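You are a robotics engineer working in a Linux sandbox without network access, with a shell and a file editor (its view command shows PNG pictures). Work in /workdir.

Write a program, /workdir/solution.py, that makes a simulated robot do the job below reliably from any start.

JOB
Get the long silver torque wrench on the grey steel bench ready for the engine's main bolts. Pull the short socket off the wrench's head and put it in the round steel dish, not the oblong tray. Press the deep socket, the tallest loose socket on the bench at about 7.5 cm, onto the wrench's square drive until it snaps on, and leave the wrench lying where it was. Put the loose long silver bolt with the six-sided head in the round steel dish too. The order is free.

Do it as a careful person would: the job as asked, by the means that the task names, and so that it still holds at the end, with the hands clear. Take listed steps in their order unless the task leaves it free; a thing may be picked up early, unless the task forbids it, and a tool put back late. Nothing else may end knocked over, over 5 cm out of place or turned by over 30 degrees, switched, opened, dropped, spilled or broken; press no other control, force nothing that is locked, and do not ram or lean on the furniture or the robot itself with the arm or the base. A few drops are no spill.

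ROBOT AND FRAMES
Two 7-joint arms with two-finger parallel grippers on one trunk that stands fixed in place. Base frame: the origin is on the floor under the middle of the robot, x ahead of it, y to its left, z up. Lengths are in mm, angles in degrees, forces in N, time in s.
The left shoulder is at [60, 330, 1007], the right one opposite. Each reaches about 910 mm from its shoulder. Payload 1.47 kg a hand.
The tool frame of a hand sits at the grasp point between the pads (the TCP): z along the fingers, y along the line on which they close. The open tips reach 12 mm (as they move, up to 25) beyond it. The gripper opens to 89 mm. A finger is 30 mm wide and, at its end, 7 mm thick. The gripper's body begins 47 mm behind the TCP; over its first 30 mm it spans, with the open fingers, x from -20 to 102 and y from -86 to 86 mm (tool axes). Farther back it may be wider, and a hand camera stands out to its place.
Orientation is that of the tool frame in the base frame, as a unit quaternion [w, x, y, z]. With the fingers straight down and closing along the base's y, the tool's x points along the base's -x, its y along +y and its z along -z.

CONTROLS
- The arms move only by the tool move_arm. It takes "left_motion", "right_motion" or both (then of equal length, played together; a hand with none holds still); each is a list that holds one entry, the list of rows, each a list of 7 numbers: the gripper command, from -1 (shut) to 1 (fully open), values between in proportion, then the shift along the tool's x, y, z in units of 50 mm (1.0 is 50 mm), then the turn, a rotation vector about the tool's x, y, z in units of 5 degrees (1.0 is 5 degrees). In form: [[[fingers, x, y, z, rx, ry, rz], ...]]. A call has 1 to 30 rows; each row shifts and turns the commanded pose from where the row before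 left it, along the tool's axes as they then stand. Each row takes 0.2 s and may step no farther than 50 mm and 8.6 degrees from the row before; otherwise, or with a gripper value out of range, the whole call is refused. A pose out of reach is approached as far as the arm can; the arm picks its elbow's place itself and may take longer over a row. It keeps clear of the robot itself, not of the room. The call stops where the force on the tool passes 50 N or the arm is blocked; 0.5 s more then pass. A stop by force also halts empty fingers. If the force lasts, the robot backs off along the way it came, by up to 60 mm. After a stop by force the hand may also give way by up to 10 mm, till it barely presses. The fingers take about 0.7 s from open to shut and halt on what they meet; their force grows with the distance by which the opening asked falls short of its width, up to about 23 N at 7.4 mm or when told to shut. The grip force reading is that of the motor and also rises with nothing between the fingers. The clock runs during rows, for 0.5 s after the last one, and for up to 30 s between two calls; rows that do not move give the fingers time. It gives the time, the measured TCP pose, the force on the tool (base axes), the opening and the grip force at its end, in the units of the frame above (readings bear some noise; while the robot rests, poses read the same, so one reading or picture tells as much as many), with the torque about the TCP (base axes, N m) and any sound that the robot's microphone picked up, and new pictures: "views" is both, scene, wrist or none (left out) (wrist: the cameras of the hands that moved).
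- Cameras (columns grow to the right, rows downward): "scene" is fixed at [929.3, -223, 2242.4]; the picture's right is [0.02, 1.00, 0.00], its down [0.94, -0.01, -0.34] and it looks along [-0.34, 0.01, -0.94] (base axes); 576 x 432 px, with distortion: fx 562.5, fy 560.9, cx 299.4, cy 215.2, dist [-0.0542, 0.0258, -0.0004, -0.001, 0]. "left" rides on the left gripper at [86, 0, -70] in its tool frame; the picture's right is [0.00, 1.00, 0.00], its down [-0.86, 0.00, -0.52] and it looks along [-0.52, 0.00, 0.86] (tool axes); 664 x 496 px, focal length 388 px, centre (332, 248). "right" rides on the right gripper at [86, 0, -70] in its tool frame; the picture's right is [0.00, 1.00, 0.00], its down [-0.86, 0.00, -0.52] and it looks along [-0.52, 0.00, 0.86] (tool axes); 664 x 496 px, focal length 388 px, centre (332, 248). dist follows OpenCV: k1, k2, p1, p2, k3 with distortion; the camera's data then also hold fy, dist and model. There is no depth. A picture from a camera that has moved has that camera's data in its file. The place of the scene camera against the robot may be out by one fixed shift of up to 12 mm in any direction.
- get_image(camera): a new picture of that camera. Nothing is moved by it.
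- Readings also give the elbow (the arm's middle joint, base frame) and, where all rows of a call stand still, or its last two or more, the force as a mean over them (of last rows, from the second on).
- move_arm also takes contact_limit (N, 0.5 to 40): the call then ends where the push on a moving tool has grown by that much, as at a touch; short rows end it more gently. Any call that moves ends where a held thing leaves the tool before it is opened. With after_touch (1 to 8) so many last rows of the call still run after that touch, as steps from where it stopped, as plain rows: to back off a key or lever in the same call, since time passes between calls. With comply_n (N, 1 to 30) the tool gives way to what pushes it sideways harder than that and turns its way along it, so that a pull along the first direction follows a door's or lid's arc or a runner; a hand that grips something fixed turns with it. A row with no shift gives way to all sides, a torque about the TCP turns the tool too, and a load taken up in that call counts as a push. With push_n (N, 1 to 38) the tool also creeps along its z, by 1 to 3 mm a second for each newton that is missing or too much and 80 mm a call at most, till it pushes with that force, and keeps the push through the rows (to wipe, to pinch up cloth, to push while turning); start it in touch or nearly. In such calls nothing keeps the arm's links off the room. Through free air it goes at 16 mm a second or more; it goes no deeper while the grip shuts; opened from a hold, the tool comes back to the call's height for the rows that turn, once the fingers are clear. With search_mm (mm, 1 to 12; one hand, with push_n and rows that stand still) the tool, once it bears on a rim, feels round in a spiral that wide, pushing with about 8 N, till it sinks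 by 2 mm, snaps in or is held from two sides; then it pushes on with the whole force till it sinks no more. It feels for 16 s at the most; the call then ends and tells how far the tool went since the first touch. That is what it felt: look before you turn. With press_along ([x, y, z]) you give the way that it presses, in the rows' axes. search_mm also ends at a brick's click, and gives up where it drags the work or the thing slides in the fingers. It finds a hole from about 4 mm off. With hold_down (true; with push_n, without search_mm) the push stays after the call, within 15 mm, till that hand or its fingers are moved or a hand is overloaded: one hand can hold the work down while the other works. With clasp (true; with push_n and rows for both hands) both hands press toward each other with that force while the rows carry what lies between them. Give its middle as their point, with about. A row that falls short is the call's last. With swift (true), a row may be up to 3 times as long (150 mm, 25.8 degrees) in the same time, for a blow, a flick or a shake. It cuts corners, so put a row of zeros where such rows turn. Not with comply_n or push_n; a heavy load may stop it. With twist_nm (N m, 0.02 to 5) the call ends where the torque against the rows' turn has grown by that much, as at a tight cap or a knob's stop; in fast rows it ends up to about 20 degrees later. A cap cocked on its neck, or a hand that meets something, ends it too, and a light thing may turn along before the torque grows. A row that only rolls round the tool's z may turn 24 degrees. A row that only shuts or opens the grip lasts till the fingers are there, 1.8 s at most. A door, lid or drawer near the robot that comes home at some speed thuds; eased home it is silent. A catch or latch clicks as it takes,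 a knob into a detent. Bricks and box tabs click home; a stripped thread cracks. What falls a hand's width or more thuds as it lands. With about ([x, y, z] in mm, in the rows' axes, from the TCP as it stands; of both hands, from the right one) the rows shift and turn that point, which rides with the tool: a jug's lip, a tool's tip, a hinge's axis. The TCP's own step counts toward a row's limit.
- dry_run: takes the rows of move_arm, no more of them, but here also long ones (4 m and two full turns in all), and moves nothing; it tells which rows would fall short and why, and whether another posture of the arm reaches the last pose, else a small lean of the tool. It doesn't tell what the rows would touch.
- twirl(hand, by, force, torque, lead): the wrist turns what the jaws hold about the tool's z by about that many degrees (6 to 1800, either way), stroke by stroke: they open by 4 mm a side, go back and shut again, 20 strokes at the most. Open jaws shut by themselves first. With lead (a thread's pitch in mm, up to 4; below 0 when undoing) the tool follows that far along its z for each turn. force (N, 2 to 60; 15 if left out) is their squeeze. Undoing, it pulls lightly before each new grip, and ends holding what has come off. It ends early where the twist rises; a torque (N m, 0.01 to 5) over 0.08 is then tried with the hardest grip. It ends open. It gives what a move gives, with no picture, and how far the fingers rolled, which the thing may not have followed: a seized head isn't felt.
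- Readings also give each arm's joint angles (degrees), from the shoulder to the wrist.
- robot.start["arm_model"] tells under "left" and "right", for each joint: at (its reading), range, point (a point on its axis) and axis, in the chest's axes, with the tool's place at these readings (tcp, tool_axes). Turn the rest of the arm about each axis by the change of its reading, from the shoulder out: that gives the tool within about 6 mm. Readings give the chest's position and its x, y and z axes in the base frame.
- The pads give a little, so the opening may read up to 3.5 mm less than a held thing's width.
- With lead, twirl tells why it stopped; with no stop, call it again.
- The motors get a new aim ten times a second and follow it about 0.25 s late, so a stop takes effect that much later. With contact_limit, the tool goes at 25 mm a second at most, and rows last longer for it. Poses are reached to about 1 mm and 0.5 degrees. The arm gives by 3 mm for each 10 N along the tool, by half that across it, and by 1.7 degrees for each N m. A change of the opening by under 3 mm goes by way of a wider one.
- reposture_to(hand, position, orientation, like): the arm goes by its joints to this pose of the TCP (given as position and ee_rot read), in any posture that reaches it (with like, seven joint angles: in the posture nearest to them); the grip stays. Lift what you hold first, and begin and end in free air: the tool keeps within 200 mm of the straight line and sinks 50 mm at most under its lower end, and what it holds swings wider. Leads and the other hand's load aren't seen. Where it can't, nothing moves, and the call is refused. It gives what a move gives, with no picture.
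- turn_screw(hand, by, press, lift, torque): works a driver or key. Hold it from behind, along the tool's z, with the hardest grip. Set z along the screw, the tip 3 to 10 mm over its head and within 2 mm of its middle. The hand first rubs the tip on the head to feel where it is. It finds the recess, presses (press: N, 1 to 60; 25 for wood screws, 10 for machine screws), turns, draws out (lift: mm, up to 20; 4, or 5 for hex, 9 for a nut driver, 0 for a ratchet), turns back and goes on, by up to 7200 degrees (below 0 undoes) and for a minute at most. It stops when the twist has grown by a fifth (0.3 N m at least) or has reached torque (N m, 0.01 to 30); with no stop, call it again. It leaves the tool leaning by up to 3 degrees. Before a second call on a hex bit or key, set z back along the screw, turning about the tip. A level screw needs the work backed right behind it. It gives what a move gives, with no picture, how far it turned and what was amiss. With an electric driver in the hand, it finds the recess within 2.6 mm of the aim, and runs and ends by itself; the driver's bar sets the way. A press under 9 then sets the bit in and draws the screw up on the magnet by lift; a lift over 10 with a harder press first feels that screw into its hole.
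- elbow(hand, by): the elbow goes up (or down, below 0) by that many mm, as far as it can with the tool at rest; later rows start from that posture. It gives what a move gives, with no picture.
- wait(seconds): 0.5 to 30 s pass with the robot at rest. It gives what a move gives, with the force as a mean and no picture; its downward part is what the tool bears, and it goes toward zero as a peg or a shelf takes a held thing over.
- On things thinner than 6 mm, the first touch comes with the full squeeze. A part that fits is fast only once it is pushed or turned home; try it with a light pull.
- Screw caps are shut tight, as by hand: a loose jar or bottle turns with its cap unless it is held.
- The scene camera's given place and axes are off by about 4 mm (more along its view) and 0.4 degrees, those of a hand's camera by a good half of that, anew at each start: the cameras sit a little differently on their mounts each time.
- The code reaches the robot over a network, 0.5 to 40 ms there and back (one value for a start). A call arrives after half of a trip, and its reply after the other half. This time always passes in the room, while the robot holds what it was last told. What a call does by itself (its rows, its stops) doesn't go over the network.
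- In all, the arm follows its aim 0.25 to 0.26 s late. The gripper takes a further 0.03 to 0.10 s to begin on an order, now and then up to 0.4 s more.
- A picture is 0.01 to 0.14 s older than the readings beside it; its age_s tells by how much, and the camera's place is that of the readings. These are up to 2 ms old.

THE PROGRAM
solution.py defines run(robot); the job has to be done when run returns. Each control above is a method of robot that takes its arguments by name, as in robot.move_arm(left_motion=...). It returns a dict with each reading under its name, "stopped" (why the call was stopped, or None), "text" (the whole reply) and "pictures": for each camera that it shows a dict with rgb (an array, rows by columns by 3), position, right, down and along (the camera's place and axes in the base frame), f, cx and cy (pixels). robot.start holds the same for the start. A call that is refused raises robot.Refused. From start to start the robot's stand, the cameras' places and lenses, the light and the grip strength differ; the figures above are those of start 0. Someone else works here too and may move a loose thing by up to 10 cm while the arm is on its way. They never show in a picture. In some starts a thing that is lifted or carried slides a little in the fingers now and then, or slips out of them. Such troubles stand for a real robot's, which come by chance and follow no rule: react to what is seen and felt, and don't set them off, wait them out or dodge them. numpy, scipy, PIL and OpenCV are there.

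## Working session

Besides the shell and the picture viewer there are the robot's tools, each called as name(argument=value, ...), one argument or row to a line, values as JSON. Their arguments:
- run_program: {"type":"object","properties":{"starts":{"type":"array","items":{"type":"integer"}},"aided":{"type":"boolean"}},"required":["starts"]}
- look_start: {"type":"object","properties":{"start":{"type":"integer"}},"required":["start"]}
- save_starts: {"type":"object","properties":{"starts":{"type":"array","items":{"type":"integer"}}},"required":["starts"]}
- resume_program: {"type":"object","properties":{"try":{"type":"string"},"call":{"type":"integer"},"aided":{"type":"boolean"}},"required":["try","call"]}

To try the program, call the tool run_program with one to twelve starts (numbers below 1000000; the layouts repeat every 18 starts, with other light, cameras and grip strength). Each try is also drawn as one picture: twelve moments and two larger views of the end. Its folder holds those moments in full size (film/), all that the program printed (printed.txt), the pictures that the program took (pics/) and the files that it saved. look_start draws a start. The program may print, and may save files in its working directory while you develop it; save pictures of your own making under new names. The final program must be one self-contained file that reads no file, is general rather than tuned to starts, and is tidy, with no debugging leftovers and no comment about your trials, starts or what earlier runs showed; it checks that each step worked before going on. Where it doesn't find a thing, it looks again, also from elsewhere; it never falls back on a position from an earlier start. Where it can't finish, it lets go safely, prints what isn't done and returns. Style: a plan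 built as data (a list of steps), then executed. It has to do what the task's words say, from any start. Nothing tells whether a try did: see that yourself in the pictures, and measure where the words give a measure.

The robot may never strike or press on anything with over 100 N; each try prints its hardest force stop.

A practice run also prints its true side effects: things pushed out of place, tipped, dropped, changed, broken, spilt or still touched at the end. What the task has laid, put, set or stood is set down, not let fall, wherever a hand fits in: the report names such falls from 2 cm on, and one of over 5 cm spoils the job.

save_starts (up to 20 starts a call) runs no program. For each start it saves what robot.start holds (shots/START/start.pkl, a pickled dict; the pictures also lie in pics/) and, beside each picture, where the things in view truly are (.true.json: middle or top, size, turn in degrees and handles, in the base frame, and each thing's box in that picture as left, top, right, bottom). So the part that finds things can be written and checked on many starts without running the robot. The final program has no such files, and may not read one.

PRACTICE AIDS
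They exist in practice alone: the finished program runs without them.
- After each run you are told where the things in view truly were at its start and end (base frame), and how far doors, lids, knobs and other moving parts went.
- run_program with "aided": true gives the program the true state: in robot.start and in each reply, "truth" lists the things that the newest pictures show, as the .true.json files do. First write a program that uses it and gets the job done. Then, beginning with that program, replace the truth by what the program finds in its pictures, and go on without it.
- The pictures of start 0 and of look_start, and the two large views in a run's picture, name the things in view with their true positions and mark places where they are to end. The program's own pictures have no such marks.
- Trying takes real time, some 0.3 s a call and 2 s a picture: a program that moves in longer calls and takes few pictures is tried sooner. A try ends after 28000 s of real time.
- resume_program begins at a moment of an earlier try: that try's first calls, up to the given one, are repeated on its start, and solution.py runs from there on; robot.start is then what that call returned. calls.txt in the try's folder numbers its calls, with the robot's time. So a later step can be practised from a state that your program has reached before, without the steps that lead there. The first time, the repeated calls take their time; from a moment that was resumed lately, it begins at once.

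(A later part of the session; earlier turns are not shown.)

```bash
cd /workdir && ls && ls runs | tail -20 && cat dev/p1.py
```

```text
dev
pics
runs
shots
solution.py
start0
012_start10
012_start11
012_start13
012_start4
012_start7
013_start2
014_start2
014_start3
015_start1
015_start10
015_start14
015_start16
015_start17
015_start19
015_start4
015_start7
016_start1
016_start17
016_start20
016_start4
"""Readies a torque wrench: swaps its short socket for the deep one, and puts the short socket and a bolt in the dish.

Things are found by fitting outlines of their shapes to the edges in the hand cameras' pictures. Each step of
the plan looks first, acts if it is not yet done, and then looks again. Lengths are in mm, angles in degrees.
"""
import copy
import itertools
import math
from dataclasses import dataclass
from typing import Callable, NamedTuple

import cv2
import numpy as np
import scipy.fft
import scipy.ndimage
from scipy.spatial.transform import Rotation

# The robot
UP = np.array([0.0, 0.0, 1.0])
SHOULDER = np.array([60.0, 330.0, 1007.0])
ARM_LENGTH, WRIST_OFFSET, HAND_LENGTH, MOST_TWIST = 640.0, 76.0, 247.0, 145.0
EASY_REACH, UPRIGHT_REACH, CAMERA_REACH, FULL_REACH = 650.0, 695.0, 790.0, 840.0
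OPEN, FINGER_TIP, FINGER_WIDTH = 89.0, 25.0, 30.0
CAMERA_PLACE, CAMERA_TILT = np.array([86.0, 0.0, -70.0]), 31.2
CAMERA_AXES = Rotation.from_euler("y", -CAMERA_TILT, degrees=True).apply([[0, 1, 0], [-1, 0, 0], [0, 0, 1]])

# The parts
SHORT, DEEP, BOLT, DISH, WRENCH = "short socket", "deep socket", "bolt", "dish", "wrench"
LENGTH = {SHORT: 40.0, DEEP: 75.0}
WIDTH = {SHORT: 25.4, DEEP: 25.4, BOLT: 10.5}
SOCKET_RADIUS = 12.7
DISH_RADIUS, DISH_WALL, DISH_HEIGHT, DISH_FLOOR = 74.5, 16.0, 42.0, 14.0
SEAT_HEIGHT, DRIVE_HEIGHT, SHAFT_HEIGHT = 24.5, 37.0, 25.0

# The way of working
CLOSE_LOOK, WIDE_LOOK = 270.0, 400.0
SLIDE_ROOM, HEAD_ROOM, SIDE_ROOM = 30.0, 6.0, 7.0
HOLD_DISTANCE, PULL_PITCH, TIP_PITCH = 130.0, 44.0, -8.0
HOLD_FORCE, PRESS_FORCE, TUG_FORCE = 30.0, 25.0, 4.0
DISH_OFFSET = {SHORT: 34.0, BOLT: 16.0}
WEAK_MATCH, FAIR_MATCH, GOOD_MATCH = 0.35, 0.48, 0.56
MATCH_UNDER_HAND = {BOLT: 0.25, SHORT: 0.35, DEEP: 0.35, WRENCH: 0.35, DISH: 0.5}
MOST_ATTEMPTS, MOST_SETBACKS = 25, 6


class Setback(Exception):
    """An attempt went wrong; the step may be tried again."""


class Slip(Setback):
    """A carried thing left the fingers."""


class Grasp(NamedTuple):
    """A way to take a thing: its width between the pads, their opening before, and how awkward it is."""
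    hand: "Hand"
    position: np.ndarray
    attitude: tuple
    width: float
    aperture: float
    cost: float = 0.0


class Load(NamedTuple):
    """What a hand carries, with the corners of its box in the tool's frame."""
    hand: "Hand"
    name: str
    corners: np.ndarray

    @property
    def hang(self):
        return -(self.corners @ self.hand.axes[2]).min()


# ---------------------------------------------------------------------------------------------------- geometry

def spin(axis, degrees):
    return Rotation.from_euler(axis, degrees, degrees=True).as_matrix()


def heading(degrees):
    return spin("z", degrees)[:, 0]


def bearing(vector):
    return math.degrees(math.atan2(vector[1], vector[0]))


def apart(a, b):
    return math.hypot(a[0] - b[0], a[1] - b[1])


def wrapped(degrees, period=360):
    return (degrees + period / 2) % period - period / 2


def at_height(place, height):
    return np.array([place[0], place[1], height])


def lattice(*values):
    return np.array(list(itertools.product(*values)), float)


def tool_axes(facing, pitch=0.0):
    """Fingers down with the camera's side toward the given bearing, then tipped that way by the pitch."""
    return spin("z", facing) @ np.diag([1.0, -1.0, -1.0]) @ spin("y", pitch)


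def gripper_points(aperture):
    """Points on the fingers, their links and the body, in the tool's frame."""
    fingers = [[x, side * (aperture / 2 + y), z] for x in (-15, 0, 15) for side in (-1, 1)
               for y, z in ((0, FINGER_TIP), (8, FINGER_TIP), (14, -5), (28, -25), (40, -36))]
    links = lattice((-20, 0, 20), np.linspace(-1, 1, 11) * (70 + 0.18 * aperture), [-47])
    return np.vstack([fingers, links, lattice(np.linspace(36, 102, 5), np.linspace(-55, 55, 7), [-47])])


# ------------------------------------------------------------------------------------------------------ shapes
# An edge is a point, a direction and a signed radius, which makes it the visible side of a round bar.

def line(start, end, gap=3.0, radius=0.0):
    start, way = np.array(start, float), np.subtract(end, start)
    length = np.linalg.norm(way)
    count = max(2, round(length / gap))
    return [[*(start + way * (i + 0.5) / count), *(way / length), radius] for i in range(count)]


def bar(start, end, radius, gap=3.0):
    return line(start, end, gap, radius) + line(start, end, gap, -radius)


def both_sides(start, end, gap=3.0):
    return line(start, end, gap) + line(np.multiply(start, [1, -1, 1]), np.multiply(end, [1, -1, 1]), gap)


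def ring(radius, height, count, first=0, last=360):
    angles = np.radians(first + (last - first) * (np.arange(count) + 0.5) / count)
    return [[radius * math.cos(a), radius * math.sin(a), height, -math.sin(a), math.cos(a), 0, 0] for a in angles]


def moved(edges, axes, origin):
    """The edges as given in another frame, whose axes are the rows of a matrix."""
    edges = np.array(edges)
    return np.c_[(edges[:, :3] - origin) @ np.transpose(axes), edges[:, 3:6] @ np.transpose(axes), edges[:, 6]]


@dataclass(frozen=True, eq=False)
class Shape:
    """A thing's outline over the surface that it rests on, the room that it takes, and where to grasp it."""
    edges: np.ndarray
    level: float = 0.0
    yaws: range = range(1)
    span: tuple = (0.0, 0.0)
    radius: float = 0.0
    height: float = 0.0
    flips: tuple = (0,)
    grasp: tuple = (0.0, 0.0)
    taper: float = 0.0


def standing_socket(length):
    edges = ring(SOCKET_RADIUS, length, 40) + ring(9.2, length, 20) + bar([0, 0, 10], [0, 0, length], SOCKET_RADIUS, 4)
    return Shape(np.array(edges), length, radius=SOCKET_RADIUS, height=length, grasp=(0, length - 20))


def lying_socket(length):
    """The drive end, with its groove, lies toward +x."""
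    half, middle = length / 2, SOCKET_RADIUS
    edges = [bar([-half, 0, middle], [half - 16, 0, middle], 12.3, length / 22)]
    for x, radius in ((-half, 12), (-half + 0.5, 12), (half, 11), (half - 7, 11.4), (half - 8.8, 11.4)):
        edges.append(moved(ring(radius, 0, 12, 25, 155), [[0, 0, 1], [1, 0, 0], [0, 1, 0]], [0, -middle, -x]))
    return Shape(np.vstack(edges), 16, range(0, 360, 5), (middle - half, half - middle), middle, 2 * middle, (0, 180))


STANDING = {name: standing_socket(length) for name, length in LENGTH.items()}
LYING = {name: lying_socket(length) for name, length in LENGTH.items()}
DISH_SHAPE = Shape(np.array(ring(DISH_RADIUS, 41, 120)), 41, radius=DISH_RADIUS, height=DISH_HEIGHT)
BOLT_SHAPE = Shape(np.array(
    bar([-45, 0, 5.5], [28, 0, 10], 5.1) + bar([32, 0, 10], [42, 0, 10.5], 8.2, 1.5)
    + line([-46, -4, 7], [-46, 4, 7], 1.5) + line([43, -7, 13], [43, 7, 13], 2)
    + both_sides([28.8, 6, 11], [28.8, 10, 11], 1)), 9, range(0, 360, 5), (-36, 34), 10, 21, grasp=(6, 0))
WRENCH_SHAPE = Shape(np.array(
    ring(19.2, 24, 40) + ring(21.5, 21, 24, 60, 300) + both_sides([16, 15.5, 22], [48, 10.4, 22])
    + line([48.5, -9, 22], [48.5, 9, 22]) + bar([51, 0, 15], [68, 0, 15], 9.2)
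    + bar([72, 0, 15], [120, 0, 15], 11, 5)), 20, range(0, 360, 4), (0, 445), 22, DRIVE_HEIGHT, taper=10)
DRIVE_SHAPE = Shape(np.vstack([
    moved(line([6.3, -5, DRIVE_HEIGHT], [6.3, 5, DRIVE_HEIGHT], 1), spin("z", turn), 0) for turn in range(0, 360, 90)
]), DRIVE_HEIGHT, range(0, 90, 6))
SHAPES = {
    WRENCH: [WRENCH_SHAPE], DISH: [DISH_SHAPE], BOLT: [BOLT_SHAPE],
    DEEP: [STANDING[DEEP], LYING[DEEP]], SHORT: [STANDING[SHORT], LYING[SHORT]],
}
OPEN_FINGERS = Shape(moved(
    both_sides([-11, 45, 10.5], [11, 45, 10.5], 1) + both_sides([-14.5, 45, 7], [-14.5, 45, -18], 1)
    + both_sides([15, 53, 10], [15, 53, -5], 1) + both_sides([15, 48, 10.5], [15, 52, 10.5], 0.5),
    CAMERA_AXES, CAMERA_PLACE))


@dataclass
class Thing:
    """A shape at a pose: x, y, the height of the surface under it, and its yaw."""
    shape: Shape
    pose: np.ndarray
    match: float = 0.0

    @property
    def place(self):
        return self.pose[:3]

    @property
    def top(self):
        return self.pose[2] + self.shape.height

    def distance(self, points):
        """How far each point is from the thing's footprint, seen from above."""
        local = (np.atleast_2d(points)[:, :2] - self.pose[:2]) @ spin("z", self.pose[3])[:2, :2]
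        along = np.clip(local[:, 0], *self.shape.span)
        radius = self.shape.radius - np.interp(along, (0, 50), (0, self.shape.taper))
        return np.hypot(local[:, 0] - along, local[:, 1]) - radius

    def corners(self, margin=0.0):
        """Points along the edges of the box round the thing."""
        (back, front), radius = self.shape.span, self.shape.radius + margin
        box = lattice(np.linspace(back - radius, front + radius, 5), (-radius, radius), (0, self.shape.height + margin))
        return self.place + box @ spin("z", self.pose[3]).T


# ---------------------------------------------------------------------------------------------------- pictures

def edge_field(rgb):
    """Each pixel's edge strength (0 to 1) with its direction doubled, so that either side may be the lighter."""
    grey = cv2.GaussianBlur(np.log(rgb.astype(np.float32).mean(2) + 25), (0, 0), 0.7)
    slope = cv2.Sobel(grey, cv2.CV_32F, 1, 0, scale=1 / 8) + 1j * cv2.Sobel(grey, cv2.CV_32F, 0, 1, scale=1 / 8)
    field = slope ** 2 / (np.abs(slope) ** 2 + 0.02 ** 2)
    return cv2.GaussianBlur(np.dstack([field.real, field.imag]).astype(np.float32), (0, 0), 0.6)


class View:
    """A picture's edges, with the place and the axes (right, down, along) of its camera."""

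    def __init__(self, picture, place, axes):
        self.place, self.axes = np.array(place, float), np.array(axes, float)
        self.focus, self.middle = picture["f"], np.array([picture["cx"], picture["cy"]]) - 0.5
        self.edges = edge_field(picture["rgb"])
        self.clear = np.ones(self.edges.shape[:2], np.float32)

    def project(self, points):
        local = (points - self.place) @ self.axes.T
        return self.middle + self.focus * local[..., :2] / np.maximum(local[..., 2:], 1)

    def without(self, bodies):
        """This view with some bodies, each given by its corners, blanked out."""
        view = copy.copy(self)
        view.clear = self.clear.copy()
        for corners in bodies:
            cv2.fillConvexPoly(view.clear, cv2.convexHull(self.project(corners).astype(np.int32)), 0)
        view.edges = self.edges * view.clear[..., None]
        return view

    def sample(self, pixels):
        """The edge field at these pixels, and whether each of them is in view."""
        pixels = pixels.astype(np.float32)
        edges, clear = (cv2.remap(layer, pixels, None, cv2.INTER_LINEAR) for layer in (self.edges, self.clear))
        return edges[..., 0] + 1j * edges[..., 1], clear

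    def compare(self, shape, poses):
        """The shares of the shape's outline that are matched and that are in view, for each pose."""
        turns = Rotation.from_euler("z", -poses[:, 3:], degrees=True).as_matrix()
        points, ways = shape.edges[:, :3] @ turns + poses[:, None, :3], shape.edges[:, 3:6] @ turns
        sight = points - self.place
        aside = np.cross(ways, sight)
        size = np.linalg.norm(aside, axis=2) + 1e-9
        points = points + aside * (shape.edges[:, 6] / size)[..., None]
        weights = size / np.linalg.norm(sight, axis=2)
        pixels = self.project(points)
        drawn = self.project(points + ways) - pixels
        edges, clear = self.sample(pixels)
        agreement = -(edges * np.exp(-2j * np.arctan2(drawn[..., 1], drawn[..., 0]))).real
        return np.average(agreement, 1, weights), np.average(clear, 1, weights)

    def plan(self, points):
        """The edge field at a level grid of points, with its directions as they lie on that level."""
        pixels = self.project(points)
        edges, clear = self.sample(pixels)
        along_x, along_y = np.gradient(pixels[..., 0] + 1j * pixels[..., 1], axis=(0, 1))
        slope = np.conj(np.sqrt(edges))
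        return np.abs(edges) * np.exp(2j * np.arctan2((slope * along_y).real, (slope * along_x).real)), clear


def rate(shape, poses, views):
    """How well the shape matches at each pose, from 0 to 1; a mostly hidden shape cannot rate high."""
    matched, seen = np.sum([view.compare(shape, poses) for view in views], axis=0)
    return matched / np.maximum(seen, 0.75)


def best_of(shape, poses, views):
    ratings = np.concatenate([rate(shape, part, views) for part in np.array_split(poses, len(poses) // 1000 + 1)])
    return Thing(shape, poses[ratings.argmax()], float(ratings.max()))


def refine(shape, pose, views, steps):
    """The best fit within some four steps of the pose; a step of zero keeps that coordinate."""
    offsets = lattice(*[step * np.array([0, -1, 1, -2, 2]) if step else [0] for step in steps])
    for scale in (1, 1 / 2, 1 / 4, 1 / 8):
        found = best_of(shape, pose + offsets * scale, views)
        pose = found.pose
    return found


def search(shape, views, middle, reach, free_height=0.0, count=6, cell=1.5, allowed=lambda place: True):
    """The best fits of a shape that rests at the middle's height, within reach (x, y) of the middle."""
    level = shape.edges[np.abs(shape.edges[:, 5]) < 0.5]
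    ways = level[:, 3] + 1j * level[:, 4]
    spots = (level[:, 0] + 1j * level[:, 1] + 1j * ways * level[:, 6]) / cell
    margin = int(np.abs(spots).max()) + 2
    size = np.array([scipy.fft.next_fast_len(int(2 * half / cell) + 2 * margin) for half in reach])
    grid = middle[:3] + np.dstack([*(np.indices(size) - size[:, None, None] / 2) * cell, np.zeros(size)])
    edges, seen = (sum(parts) for parts in zip(*(view.plan(grid + shape.level * UP) for view in views)))
    spectrum = scipy.fft.fft2((edges / np.maximum(seen, 1)).astype(np.complex64))
    best, best_yaw = np.full(size, -np.inf), np.zeros(size)
    for yaw in shape.yaws:
        turn = np.exp(1j * math.radians(yaw))
        cells = np.round(spots * turn)
        stamp = np.zeros(size, np.complex64)
        np.add.at(stamp, (cells.real.astype(int), cells.imag.astype(int)), -(ways * turn) ** 2)
        fit = scipy.fft.ifft2(spectrum * np.conj(scipy.fft.fft2(stamp))).real
        best_yaw[fit > best] = yaw
        best = np.maximum(best, fit)
    peaks = np.argwhere((best == scipy.ndimage.maximum_filter(best, 7))[margin:-margin, margin:-margin]) + margin
    peaks = (peak for peak in sorted(map(tuple, peaks), key=lambda peak: -best[peak]) if allowed(grid[peak]))
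    steps = [1, 1, free_height / 4, 1.5 if len(shape.yaws) > 1 else 0]
    return [refine(shape, np.r_[grid[peak], best_yaw[peak] + flip], views, steps)
            for peak in itertools.islice(peaks, count) for flip in shape.flips]


def best_match(things):
    return max(things, key=lambda thing: thing.match, default=None)


def camera_mount(picture):
    """How a hand camera sits off its given place (shift and roll), from where it shows the open fingers."""
    views = [View(picture, np.zeros(3), np.eye(3))]
    across = np.arange(-8, 8.1, 0.5)
    rough = best_of(OPEN_FINGERS, lattice(across, across, across[::2], [0]), views)
    return refine(OPEN_FINGERS, rough.pose, views, [0.4, 0.4, 0.8, 0.3])
```

```bash
cd /workdir && sed -n 1,420p dev/p2.py
```

```text
# ------------------------------------------------------------------------------------------------------- hands

class Hand:
    """One arm with its gripper and its camera. Its orientation is given as a facing and a pitch (see tool_axes)."""

    def __init__(self, robot, side):
        self.robot, self.side, self.reading = robot, side, robot.start
        self.sign = 1 if side == "left" else -1
        self.shoulder = SHOULDER * [1, self.sign, 1]
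        self.aperture = OPEN
        self.mount = Thing(OPEN_FINGERS, np.zeros(4))
        self.parked = False

    def read(self, name):
        return np.array(self.reading[f"{self.side}_{name}"], float)

    @property
    def position(self):
        return self.read("position")

    @property
    def axes(self):
        return Rotation.from_quat(np.roll(self.read("ee_rot"), -1)).as_matrix()

    @property
    def attitude(self):
        facing = bearing(self.axes[:, 1]) + 90
        return facing, math.degrees(math.atan2(self.axes[:, 2] @ heading(facing), -self.axes[2, 2]))

    @property
    def opening(self):
        return float(self.read("grip_width"))

    @property
    def holding(self):
        return self.aperture == 0 and self.opening > 5

    def outward(self, place):
        return bearing(place[:2] - self.shoulder[:2])

    def twist(self, place, facing):
        return wrapped(facing - self.outward(place))

    def reaches(self, position, attitude):
        along = tool_axes(*attitude)[:, 2]
        wrist = position - HAND_LENGTH * along - self.shoulder
        stretch = math.hypot(wrist @ along, np.linalg.norm(np.cross(wrist, along)) - WRIST_OFFSET)
        return stretch <= ARM_LENGTH and abs(self.twist(position, attitude[0])) <= MOST_TWIST

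    def row(self, shift=(0, 0, 0), turn=(0, 0, 0)):
        return [float(value) for value in (2 * self.aperture / OPEN - 1, *np.divide(shift, 50), *np.divide(turn, 5))]

    def path(self, goal, attitude, pace):
        """Positions and axes from the present pose to the goal; the wrist turns by way of the middle of its range."""
        first, last = (np.array([self.outward(place) + self.twist(place, facing), pitch])
                       for place, (facing, pitch) in ((self.position, self.attitude), (goal, attitude)))
        count = math.ceil(max(np.linalg.norm(goal - self.position) / pace, np.linalg.norm(last - first) / 7, 1))
        frames = [self.axes] + [tool_axes(*pair) for pair in np.linspace(first, last, count + 1)[1:]]
        return np.linspace(self.position, goal, count + 1), frames

    def follow(self, positions, frames):
        self.play([self.row(before.T @ way, Rotation.from_matrix(before.T @ after).as_rotvec(degrees=True))
                   for way, (before, after) in zip(np.diff(positions, axis=0), itertools.pairwise(frames))]
                  + [self.row()] * 2)

    def play(self, rows, **options):
        """Plays the rows and tells whether they ended at a touch, or at the end of a search, as was asked for."""
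        self.parked = False
        for first in range(0, len(rows), 30):
            self.reading = self.robot.move_arm(**{f"{self.side}_motion": [rows[first:first + 30]]}, **options)
            stopped = self.reading["stopped"]
            if stopped and ("search_mm" in options or "changed by as much as was asked" in stopped):
                return True
            if stopped and "left the tool" in stopped:
                raise Slip(f"the thing in the {self.side} hand slipped out")
            if stopped:
                raise Setback(f"the {self.side} hand {stopped}")
        return False

    def go(self, position, attitude=None, within=4.0, pace=40.0):
        """Moves through free air, and makes up for what the arm falls short."""
        attitude = attitude or self.attitude
        for _ in range(3):
            self.follow(*self.path(position, attitude, pace))
            if np.linalg.norm(self.position - position) <= within:
                return
        if np.linalg.norm(self.position - position) > within + 3:
            raise Setback(f"the {self.side} hand does not get to {np.round(position)}")

    def shift(self, way, pace=25.0, settle=1, **options):
        count = math.ceil(max(np.linalg.norm(way) / pace, 1))
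        return self.play([self.row(self.axes.T @ way / count)] * count + [self.row()] * settle, **options)

    def feel(self, way, limit=4.0):
        """Shifts gently, and tells whether a touch ended it."""
        return self.shift(way, 4.0, settle=0, contact_limit=limit)

    def push(self, force, **options):
        self.play([self.row()] * 6, push_n=force, **options)

    def fingers(self, aperture):
        self.aperture = aperture
        self.play([self.row()])

    def swing(self, position, attitude, elbow_out=False):
        """Goes by the joints, well above the bench, to a posture with the wrist in the middle of its range."""
        azimuth = self.outward(position)
        if elbow_out:
            like = self.sign * np.array([45, 0, 58, 0, -95, 0, 48]) + [azimuth, 60, 0, 80, 0, 32, 0]
        else:
            like = [azimuth, 10, 0, 105, 0, 55, wrapped(azimuth - attitude[0])]
        orientation = np.roll(Rotation.from_matrix(tool_axes(*attitude)).as_quat(), 1)
        self.parked = False
        self.reading = self.robot.reposture_to(
            hand=self.side, position=position.tolist(), orientation=orientation.tolist(), like=np.array(like).tolist())
        if self.reading["stopped"]:
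            raise Setback(f"the {self.side} hand {self.reading['stopped']}")

    def rise(self, height, within=10.0):
        """Goes up to that height, drawing in if the arm is stretched."""
        if self.position[2] < height - within:
            goal = at_height(self.position, height)
            if not self.reaches(goal, self.attitude):
                goal -= 25 * heading(self.outward(goal))
            self.go(goal, within=within)

    def picture(self):
        return self.robot.get_image(camera=self.side)["pictures"][self.side]

    def look(self):
        """A view from the hand's camera, set right for its mount and with the fingers left out."""
        picture = self.picture()
        if self.mount.match < 0.8 and self.opening > OPEN - 1:
            self.mount = best_match([self.mount, camera_mount(picture)])
        mount = self.mount.pose if self.mount.match > FAIR_MATCH else np.zeros(4)
        given = np.array([picture["right"], picture["down"], picture["along"]])
        axes = spin("z", mount[3]) @ given
        tip = 14 + 13 * math.sqrt(max(0.0, 1 - self.opening / OPEN))
        finger = np.array([[x, y + self.opening / 2, z] for x in (-18, 18)
                           for y, z in ((-2, tip), (10, tip), (-2, -45), (22, -40))])
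        fingers = [picture["position"] + (finger * [1, side, 1] - CAMERA_PLACE) @ CAMERA_AXES.T @ given
                   for side in (1, -1)]
        return View(picture, picture["position"] - mount[:3] @ axes, axes).without(fingers)

    def look_down(self, place, height):
        """A view straight down on the place from that height, or from as near to it as the arm gets."""
        attitude = self.outward(place), CAMERA_TILT
        distance = min(apart(place, self.shoulder), CAMERA_REACH - 0.5 * max(0.0, height - SHOULDER[2] - 90))
        camera = at_height(self.shoulder + distance * heading(attitude[0]), height)
        self.aperture = OPEN
        self.go(camera - tool_axes(*attitude) @ CAMERA_PLACE, attitude, within=8)
        return self.look()


# --------------------------------------------------------------------------------------------------------- job

class Known(dict):
    """The things that have been found, by name."""

    def __missing__(self, name):
        raise Setback(f"the {name} has not been found")


class Job:
    """The two hands, what is known of the bench, and the checks and actions of the plan's steps."""

    def __init__(self, robot):
        self.troubles = Setback, robot.Refused
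        self.left, self.right = self.hands = Hand(robot, "left"), Hand(robot, "right")
        self.bench = None
        self.things = Known()
        self.sweeps = itertools.cycle((500, 580, 420))
        self.doubted = {}
        self.misses = []
        self.load = None
        self.on_drive = None
        self.snapped = False
        self.stowed = set()

    # ---- getting about

    def other(self, hand):
        return self.right if hand is self.left else self.left

    def nearer_hand(self, place):
        return min(self.hands, key=lambda hand: apart(hand.shoulder, place))

    def hand_for(self, place):
        """The hand that serves the dish if it reaches the place, or else the nearer one."""
        hand = self.nearer_hand(self.things[DISH].place)
        return hand if apart(place, hand.shoulder) <= UPRIGHT_REACH else self.nearer_hand(place)

    def park(self, hand):
        if not hand.parked:
            if self.bench is not None:
                hand.rise(self.bench + 170)
            hand.swing(hand.shoulder + [400, 90 * hand.sign, 90], (0, CAMERA_TILT))
            hand.parked = True

    def make_way_for(self, hand):
        self.park(self.other(hand))
        hand.rise(self.bench + 150)

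    def look_down(self, place, height):
        hand = self.hand_for(place)
        self.make_way_for(hand)
        return hand.look_down(place, self.bench + height)

    def others(self, name):
        return [thing for other, thing in self.things.items() if other != name]

    def room(self, points, name):
        """How far the points stay, sideways, from the things besides the named one that reach up to them."""
        points, room = np.atleast_2d(points), math.inf
        for thing in self.others(name):
            gaps = thing.distance(points)[points[:, 2] < thing.top + HEAD_ROOM]
            if thing.shape is DISH_SHAPE:
                gaps = np.maximum(gaps, -gaps - DISH_WALL)
            room = gaps.min(initial=room)
        return room

    def lowest(self, hand, position, axes):
        """How low the tool may be there; a carried thing has room to slide in the fingers."""
        points = gripper_points(max(hand.aperture, hand.opening)) @ axes.T - HEAD_ROOM * UP
        if self.load:
            points = np.vstack([points, self.load.corners @ axes.T - SLIDE_ROOM * UP])
        floors = [np.where(thing.distance(position + points) < SIDE_ROOM, thing.top, self.bench)
                  for thing in self.others(self.load and self.load.name)]
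        return (np.max(floors, axis=0) - points[:, 2]).max()

    def travel(self, hand, goal, attitude, pace, within):
        """Goes to the goal or as low over it as is safe, rising on the way only over what is there."""
        positions, frames = hand.path(goal, attitude, pace)
        lows = [max(self.lowest(hand, position, axes), goal[2]) for position, axes in zip(positions, frames)]
        ramp = -20.0 * np.maximum(np.abs(np.arange(-15, 16)) - 1, 0)
        positions[:, 2] = scipy.ndimage.grey_dilation([max(lows[0], hand.position[2]), *lows[1:]], structure=ramp,
                                                      mode="nearest")
        lift = np.linspace(hand.position, positions[0], math.ceil((positions[0, 2] - hand.position[2]) / 15), False)
        hand.follow(np.vstack([lift, positions]), frames[:1] * len(lift) + frames)
        if np.linalg.norm(hand.position - at_height(goal, lows[-1])) > within:
            hand.go(at_height(goal, lows[-1]), attitude, within, pace)

    def free_spot(self, name):
        """A clear place that both hands reach, between the known things and so surely on the bench."""
        corners = cv2.convexHull(np.array([thing.place[:2] for thing in self.things.values()], np.float32))

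        def merit(place):
            inside = cv2.pointPolygonTest(corners, (float(place[0]), float(place[1])), True)
            overreach = max(apart(place, hand.shoulder) for hand in self.hands) - EASY_REACH
            return min(self.room(place, name), 130) + min(inside, 25) + 3 * min(inside, 0) - 5 * max(overreach, 0)
        return max(lattice(range(350, 700, 10), range(-150, 151, 10), [self.bench]), key=merit)

    # ---- finding things

    def within_dish(self, place):
        return apart(place, self.things[DISH].place) < DISH_RADIUS

    def possible(self, name, place):
        """Whether a thing can be there: in reach, at the height of what is under it, and clear of the others."""
        if apart(place, self.nearer_hand(place).shoulder) > FULL_REACH:
            return False
        if name in (WRENCH, DISH):
            return True
        return (place[2] > self.bench + DISH_FLOOR / 2) == self.within_dish(place) and all(
            thing.distance(place) > 0 for thing in self.others(name) if thing.shape is not DISH_SHAPE)

    def spot(self, name, views, middle, reach, free_height=0.0):
        """Searches the views for a thing, on the bench and in the dish; None if it is not there."""
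        dish = self.things[DISH].place
        areas = [(at_height(middle, self.bench), reach, free_height)]
        if name not in (WRENCH, DISH):
            sockets = [thing.corners(2) for thing in self.others(name) if thing.shape in STANDING.values()]
            views = [view.without(sockets) for view in views]
            if apart(middle, dish) < max(reach) + DISH_RADIUS:
                areas.append((dish + DISH_FLOOR * UP, (60, 60)))
        found = best_match(fit for shape in SHAPES[name] for area in areas
                           for fit in search(shape, views, *area, allowed=lambda place: self.possible(name, place)))
        return found if found and found.match > FAIR_MATCH else None

    def sweep(self):
        """Views of the whole bench from well above it, with the middle and the reach of what they show."""
        ahead, views = next(self.sweeps), []
        for hand in (self.right, self.left):
            self.park(self.other(hand))
            self.park(hand)
            hand.aperture = OPEN
            for forward, aside in ((0, 110), (20, -40), (0, -190)):
                camera = hand.shoulder + [ahead + forward, aside * hand.sign, 215]
                hand.go(camera - tool_axes(0, CAMERA_TILT) @ CAMERA_PLACE, (0, CAMERA_TILT), within=10)
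                views.append(hand.look())
        return views, np.array([ahead + 100, 0]), (200, 720)

    def set_bench(self, height):
        for thing in self.things.values():
            thing.pose[2] += height - self.bench
        self.bench = height

    def survey(self):
        """Finds the things; the heights at which they fit best give that of the bench."""
        views, middle, reach = self.sweep()
        dish = best_match(thing for drop in range(80, 400, 20) for thing in
                          search(DISH_SHAPE, views, at_height(middle, SHOULDER[2] - drop), reach, 14, 1, 3))
        if dish is None or dish.match < FAIR_MATCH:
            raise Setback("the dish is not in view")
        self.bench, self.things, heights = dish.pose[2], Known({DISH: dish}), [dish.pose[2]]
        for name, free_height in ((WRENCH, 16), (BOLT, 8), (DEEP, 8)):
            found = self.spot(name, views, middle, reach, free_height=free_height)
            if found:
                heights.append(found.pose[2])
                found.pose[2], self.things[name] = self.bench, found
                self.set_bench(np.mean(heights))

    def all_found(self):
        return all(name in self.things for name in (WRENCH, DEEP, BOLT, DISH))

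    def locate(self, name):
        """Finds a thing anew from close above it, looking round about if it is no longer where it was."""
        last = self.things[name].place
        lookouts = [(last, CLOSE_LOOK)] + [(last + [x, y, 0], WIDE_LOOK)
                                           for x, y in ((-20, 0), (-60, 170), (-60, -170), (110, 0))]
        for place, height in lookouts:
            for _ in range(3):
                view = self.look_down(place, height)
                found = self.spot(name, [view], view.place, (0.55 * height, 0.7 * height))
                close = found is not None and height == CLOSE_LOOK and apart(found.place, place) < 30
                if close and found.match > GOOD_MATCH:
                    self.things[name] = found
                    return view
                if close or found is None:
                    break
                place, height = found.place, CLOSE_LOOK
        self.things[name] = self.spot(name, *self.sweep()) or self.things[name]
        raise Setback(f"the {name} is not where it was")

    def confirm(self, name, hand):
        """Checks from just above a thing that it has not moved, unless a closer look has since borne that out."""
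        thing = self.things[name]
        found = refine(thing.shape, thing.pose, [hand.look()], [1, 1, 0, 0.5 if len(thing.shape.yaws) > 1 else 0])
        borne_out = name in self.doubted and apart(self.doubted[name], thing.place) < 3
        if found.match < MATCH_UNDER_HAND[name] and not borne_out:
            self.doubted[name] = thing.place.copy()
            raise Setback(f"the {name} is not seen under the hand")

    def inspect_drive(self):
        """Looks at the wrench's head from two places and notes which socket, if any, sits on its drive."""
        views = [self.locate(WRENCH)]
        pose = self.things[WRENCH].pose
        views.append(self.look_down(pose[:3] + 55 * heading(pose[3]), CLOSE_LOOK))
        fits = {name: refine(shape, pose + [0, 0, SEAT_HEIGHT + 5, 0], views, [0.7, 0.7, 3, 0])
                for name, shape in STANDING.items()}
        fits[None] = best_match(refine(DRIVE_SHAPE, pose + [0, 0, 0, yaw], views, [0.5, 0.5, 0, 4])
                                for yaw in range(0, 90, 30))
        name = max(fits, key=lambda name: fits[name].match)
        if fits[name].match < WEAK_MATCH:
            raise Setback("the wrench's drive cannot be made out")
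        self.on_drive = name
        if name:
            self.things[name] = fits[name]

    # ---- handling things

    def grasp_point(self, name, pitch):
        thing, lean = self.things[name], math.radians(abs(pitch))
        along, height = thing.shape.grasp
        tips = FINGER_TIP * math.cos(lean) + FINGER_WIDTH / 2 * math.sin(lean)
        return thing.place + along * heading(thing.pose[3]) + max(height, tips + 2) * UP

    def grasps(self, name):
        """All ways to take a thing from above: square on or askew, off its middle, by its ends, leaning."""
        thing, width = self.things[name], WIDTH[name]
        if thing.shape is STANDING.get(name):
            ways, shifts = [(facing, width, width, 0) for facing in range(0, 360, 15)], [0]
        else:
            shifts = [0, -7, 7]
            ways = [(thing.pose[3] + turn + math.degrees(skew), width,
                     (width + FINGER_WIDTH * math.sin(abs(skew))) / math.cos(skew), 6 * abs(skew))
                    for turn in (0, 180) for skew in np.radians([0, -20, 20, -35, 35])]
            if name in LENGTH:
                ways += [(thing.pose[3] + turn, LENGTH[name], LENGTH[name], 2.5) for turn in (90, 270)]
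        return [Grasp(hand, self.grasp_point(name, pitch) + shift * heading(facing), (facing, pitch), width,
                      min(span + play, OPEN), cost + abs(shift) / 4 + pitch / 12 + (22 - play) / 8)
                for hand, (facing, width, span, cost), shift, pitch, play
                in itertools.product(self.hands, ways, shifts, (0, 20, 35), (22, 10))]

    def grasp_room(self, name, grasp):
        return self.room(grasp.position + gripper_points(grasp.aperture) @ tool_axes(*grasp.attitude).T, name)

    def best_grasp(self, name, grasps, favourite=None):
        """Of the grasps in reach, the plainest that leaves the hand room and has not failed there; or None."""
        def merit(grasp):
            hand, position, (facing, _) = grasp[:3]
            misses = sum(apart(place, position) < 10 and abs(wrapped(facing - missed)) < 18
                         for place, missed in self.misses)
            room = self.grasp_room(name, grasp)
            return (min(room, 8) + min(room, 0) + 8 * (hand is favourite) - grasp.cost - 5 * misses
                    - (hand.twist(position, facing) / 90) ** 2)
        return max((grasp for grasp in grasps if grasp.hand.reaches(grasp.position + 60 * UP, grasp.attitude)),
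                   key=merit, default=None)

    def close_on(self, name, grasp):
        """Comes down round a thing from just above it, and shuts the fingers on it."""
        hand, position = grasp[:2]
        self.misses.append((position, grasp.attitude[0]))
        if hand.feel(position - hand.position):
            if hand.position[2] > position[2] + 5:
                raise Setback(f"the hand met something on its way to the {name}")
            hand.shift(3 * UP)
        hand.fingers(0)
        if not -4 < hand.opening - grasp.width < 3:
            hand.fingers(grasp.aperture)
            raise Setback(f"the fingers did not close on the {name}")
        self.misses.pop()

    def take_load(self, hand, name):
        """Notes how the held thing, which the fingers have set square, lies in the hand."""
        thing = self.things[name]
        thing.pose[3] += wrapped(hand.attitude[0] - thing.pose[3], 90)
        self.load = Load(hand, name, (thing.corners() - hand.position) @ hand.axes)
        self.stowed.discard(name)
```

```bash
cd /workdir && sed -n 421,1000p dev/p2.py
```

```text
    def pick_up(self, name, grasp):
        if grasp is None:
            raise Setback(f"the {name} is out of reach")
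        hand = grasp.hand
        self.make_way_for(hand)
        hand.aperture = grasp.aperture
        self.travel(hand, grasp.position + 58 * UP, grasp.attitude, 30, 1.5)
        self.confirm(name, hand)
        self.close_on(name, grasp)
        self.take_load(hand, name)

    def carry(self, goal, facing=None, pitch=None):
        """Takes the held thing to the goal, low over the bench; by default the hand ends facing outward."""
        hand, name, _ = self.load
        attitude = hand.outward(goal) if facing is None else facing, hand.attitude[1] if pitch is None else pitch
        try:
            self.travel(hand, at_height(goal, self.bench + SLIDE_ROOM), attitude, 16, 3)
        finally:
            self.things[name].pose[:3] = at_height(hand.position, self.bench)
        if not hand.holding:
            raise Slip(f"the {name} slipped out")

    def set_down(self, floor):
        """Lowers the held thing till it rests on a floor of that height, lets go and draws the hand up."""
        hand, name, _ = self.load
        touched = hand.feel((floor + self.load.hang - 14 - hand.position[2]) * UP, 3)
        if not hand.holding:
            raise Slip(f"the {name} slipped out")
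        if not touched:
            raise Setback(f"there is nothing under the {name}")
        self.things[name].pose[2] = floor
        self.let_go(hand)

    def put_aside(self):
        self.carry(self.free_spot(self.load.name))
        self.set_down(self.bench)

    def let_go(self, hand):
        self.load = None
        hand.fingers(min(hand.opening + 16, OPEN))
        hand.shift(60 * UP, 12)

    # ---- the short socket comes off

    def short_is_off(self):
        self.inspect_drive()
        return self.on_drive != SHORT

    def hold_wrench(self, hand, shaft):
        """Presses the wrench on the bench with the shut fingers; the touch also tells the bench's height."""
        self.make_way_for(hand)
        hand.go(at_height(shaft, self.bench + 115), (self.things[WRENCH].pose[3], 0), within=1.5, pace=30)
        self.confirm(WRENCH, hand)
        hand.fingers(0)
        contact = at_height(shaft, self.bench + SHAFT_HEIGHT + FINGER_TIP)
        if hand.feel(contact + 12 * UP - hand.position):
            raise Setback("the fingers met something over the wrench")
        hand.go(contact + 12 * UP, within=1.5)
        if not hand.feel(-24 * UP):
            raise Setback("the wrench's shaft is not under the hand")
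        self.set_bench(self.bench + hand.position[2] - contact[2])
        hand.push(HOLD_FORCE, hold_down=True)

    def pull_off(self):
        """One hand holds the wrench down by its shaft; the other pulls the socket up and stands it on the bench."""
        wrench = self.things[WRENCH]
        shaft = wrench.place + HOLD_DISTANCE * heading(wrench.pose[3])
        holder = self.right if shaft[1] < wrench.place[1] else self.left
        puller = self.other(holder)
        self.hold_wrench(holder, shaft)

        attitude = puller.outward(wrench.place), PULL_PITCH
        offset = (SEAT_HEIGHT + 27) * UP - 6 * tool_axes(*attitude)[:, 2]
        puller.aperture = WIDTH[SHORT] + 24
        puller.swing(wrench.place + offset + 130 * UP - 70 * heading(attitude[0]), attitude, elbow_out=True)
        puller.go(wrench.place + offset + 60 * UP, attitude)
        socket = best_match(search(STANDING[SHORT], [puller.look()], wrench.place + SEAT_HEIGHT * UP, (15, 15)))
        if socket is None or socket.match < WEAK_MATCH:
            raise Setback("the short socket is not under the hand")
        self.things[SHORT] = socket
        grasp = Grasp(puller, at_height(socket.place, self.bench) + offset, attitude, WIDTH[SHORT], puller.aperture)
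        puller.go(grasp.position + 40 * UP, attitude, within=1.5)
        self.close_on(SHORT, grasp)
        self.take_load(puller, SHORT)
        start = puller.position[2]
        for _ in range(4):
            puller.shift(10 * UP, 2, settle=2)
            if puller.position[2] > start + 15:
                break
        else:
            puller.shift(-35 * UP, 5)
            raise Setback("the short socket does not come off")
        if not puller.holding:
            raise Slip("the short socket slipped out")
        self.put_aside()
        self.park(puller)
        holder.shift(70 * UP, 8)

    # ---- the deep socket goes on

    def deep_is_on(self):
        self.inspect_drive()
        return self.snapped and self.on_drive == DEEP

    def holds_fast(self, hand):
        """Tries with a light pull whether the held thing is joined to something heavier."""
        for pulled in (3, 6, 9):
            hand.shift(3 * UP, settle=3)
            if hand.read("mean force")[2] < -TUG_FORCE:
                hand.shift(-pulled * UP)
                return True
        return False

    def stand_up(self):
        """Stands the lying deep socket on its drive end, or first lays it where and how a hand can do that."""
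        yaw, place = self.things[DEEP].pose[3], self.free_spot(DEEP)
        position = self.grasp_point(DEEP, TIP_PITCH) - 12 * heading(yaw)
        grasp = self.best_grasp(DEEP, [Grasp(hand, position, (yaw + 180, TIP_PITCH), WIDTH[DEEP], WIDTH[DEEP] + 20)
                                       for hand in self.hands])
        if grasp and self.grasp_room(DEEP, grasp) > 2:
            self.pick_up(DEEP, grasp)
            self.carry(place, pitch=0)
            self.carry(place, pitch=TIP_PITCH + 90)
        else:
            self.pick_up(DEEP, self.best_grasp(DEEP, self.grasps(DEEP)))
            hand = self.load.hand
            facing, pitch = hand.attitude
            to_robot = wrapped(180 - self.things[DEEP].pose[3])
            facings = [other for other in range(-180, 180, 10) if hand.reaches(place + 70 * UP, (other, pitch))]
            self.carry(place, min(facings, key=lambda other: abs(wrapped(other - facing - to_robot)), default=None))
        self.set_down(self.bench)

    def offer_up(self, hand):
        """Brings the held deep socket up beside the wrench's head, gently over the drive, and down to a touch."""
        head = self.things[WRENCH].place
        self.carry(head + 50 * heading(bearing(hand.position - head)), hand.outward(head), 0)
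        above = head + (DRIVE_HEIGHT + self.load.hang + 8) * UP
        hand.rise(above[2], 2)
        self.confirm(WRENCH, hand)
        for goal in (at_height(above, hand.position[2]), above):
            if hand.feel(goal - hand.position, 2.5):
                raise Setback("the deep socket hangs too low in the fingers")
        hand.go(above, within=1)
        hand.feel(-30 * UP)

    def press_on(self):
        hand = self.hand_for(self.things[WRENCH].place)
        if self.on_drive == SHORT:
            raise Setback("the short socket is in the way")
        if self.on_drive != DEEP:
            self.locate(DEEP)
        if self.things[DEEP].shape is LYING[DEEP]:
            return self.stand_up()
        grasp = self.best_grasp(DEEP, self.grasps(DEEP), hand)
        self.pick_up(DEEP, grasp)
        if self.on_drive != DEEP:
            if grasp.hand is not hand or grasp.attitude[1] != 0:
                return self.put_aside()
            self.offer_up(hand)
        grasp.hand.push(PRESS_FORCE, search_mm=5)
        self.snapped = self.holds_fast(grasp.hand)
        if not self.snapped:
            raise Setback("the deep socket did not snap on")
        self.let_go(grasp.hand)

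    # ---- things go in the dish

    def in_dish(self, name):
        """Looks into the dish for what has been set down in it."""
        view = self.locate(DISH)
        for other in sorted(self.stowed):
            found = self.spot(other, [view], self.things[DISH].place, (DISH_RADIUS, DISH_RADIUS))
            if found and self.within_dish(found.place):
                self.things[other] = found
            else:
                self.stowed.discard(other)
        return name in self.stowed

    def stow(self, name):
        """Sets a thing down in the dish, away from what is there; if the far hand has to take it, only halfway.

        A thing that has fallen into the dish is set down anew, provided that the fingers fit round it.
        """
        dish = self.things[DISH].place
        hand = self.hand_for(dish)
        self.locate(name)
        grasp = self.best_grasp(name, self.grasps(name), hand)
        if self.within_dish(self.things[name].place):
            self.stowed.add(name)
            if grasp is None or self.grasp_room(name, grasp) < 0:
                return
        self.pick_up(name, grasp)
        if grasp.hand is not hand:
            return self.put_aside()
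        away = next((bearing(dish - self.things[other].place) for other in self.stowed), hand.outward(dish))
        facing = hand.outward(dish) + wrapped(hand.twist(dish, away + 90), 180) if name == BOLT else None
        self.carry(dish + DISH_OFFSET[name] * heading(away), facing)
        self.confirm(DISH, hand)
        self.set_down(self.bench + DISH_FLOOR)
        self.stowed.add(name)

    # ---- after a setback, and at the end

    def unload(self):
        if self.load:
            hand = self.load.hand
            if hand.holding and not self.holds_fast(hand) and hand.holding:
                self.put_aside()

    def withdraw(self, hand):
        if hand.holding:
            hand.feel((self.bench + FINGER_TIP - hand.position[2]) * UP, 3)
            self.let_go(hand)
        self.park(hand)

    def clear_hands(self):
        """Stands a carried thing on a clear place, lets go of all else where it rests, and takes both hands away."""
        for action, *arguments in [(self.unload,)] + [(self.withdraw, hand) for hand in self.hands * 2]:
            try:
                action(*arguments)
            except self.troubles as setback:
                print(f"Setback in clearing the hands: {setback}")
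        self.load = None


@dataclass(frozen=True)
class Step:
    text: str
    is_done: Callable
    act: Callable
    subject: tuple = ()


PLAN = [
    Step("find the wrench, the deep socket, the dish and the bolt", Job.all_found, Job.survey),
    Step("pull the short socket off the wrench", Job.short_is_off, Job.pull_off),
    Step("press the deep socket onto the drive", Job.deep_is_on, Job.press_on),
    Step("put the short socket in the dish", Job.in_dish, Job.stow, (SHORT,)),
    Step("put the bolt in the dish", Job.in_dish, Job.stow, (BOLT,)),
    Step("see that the short socket is still in the dish", Job.in_dish, Job.stow, (SHORT,)),
]


def carry_out(job, step):
    """Looks and acts by turns till the step is done; slips do not count among the setbacks that end it."""
    setbacks = 0
    for attempt in range(MOST_ATTEMPTS + 1):
        giving_up = attempt == MOST_ATTEMPTS or setbacks >= MOST_SETBACKS
        try:
            if step.is_done(job, *step.subject):
                return True
            if not giving_up:
                step.act(job, *step.subject)
        except job.troubles as setback:
            print(f"Setback in '{step.text}': {setback}")
            setbacks += not isinstance(setback, Slip)
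            job.clear_hands()
        if giving_up:
            return False


def run(robot):
    job = Job(robot)
    undone = [step.text for step in PLAN if not carry_out(job, step)]
    job.clear_hands()
    print("Not done: " + "; ".join(undone) if undone else "All done.")
```

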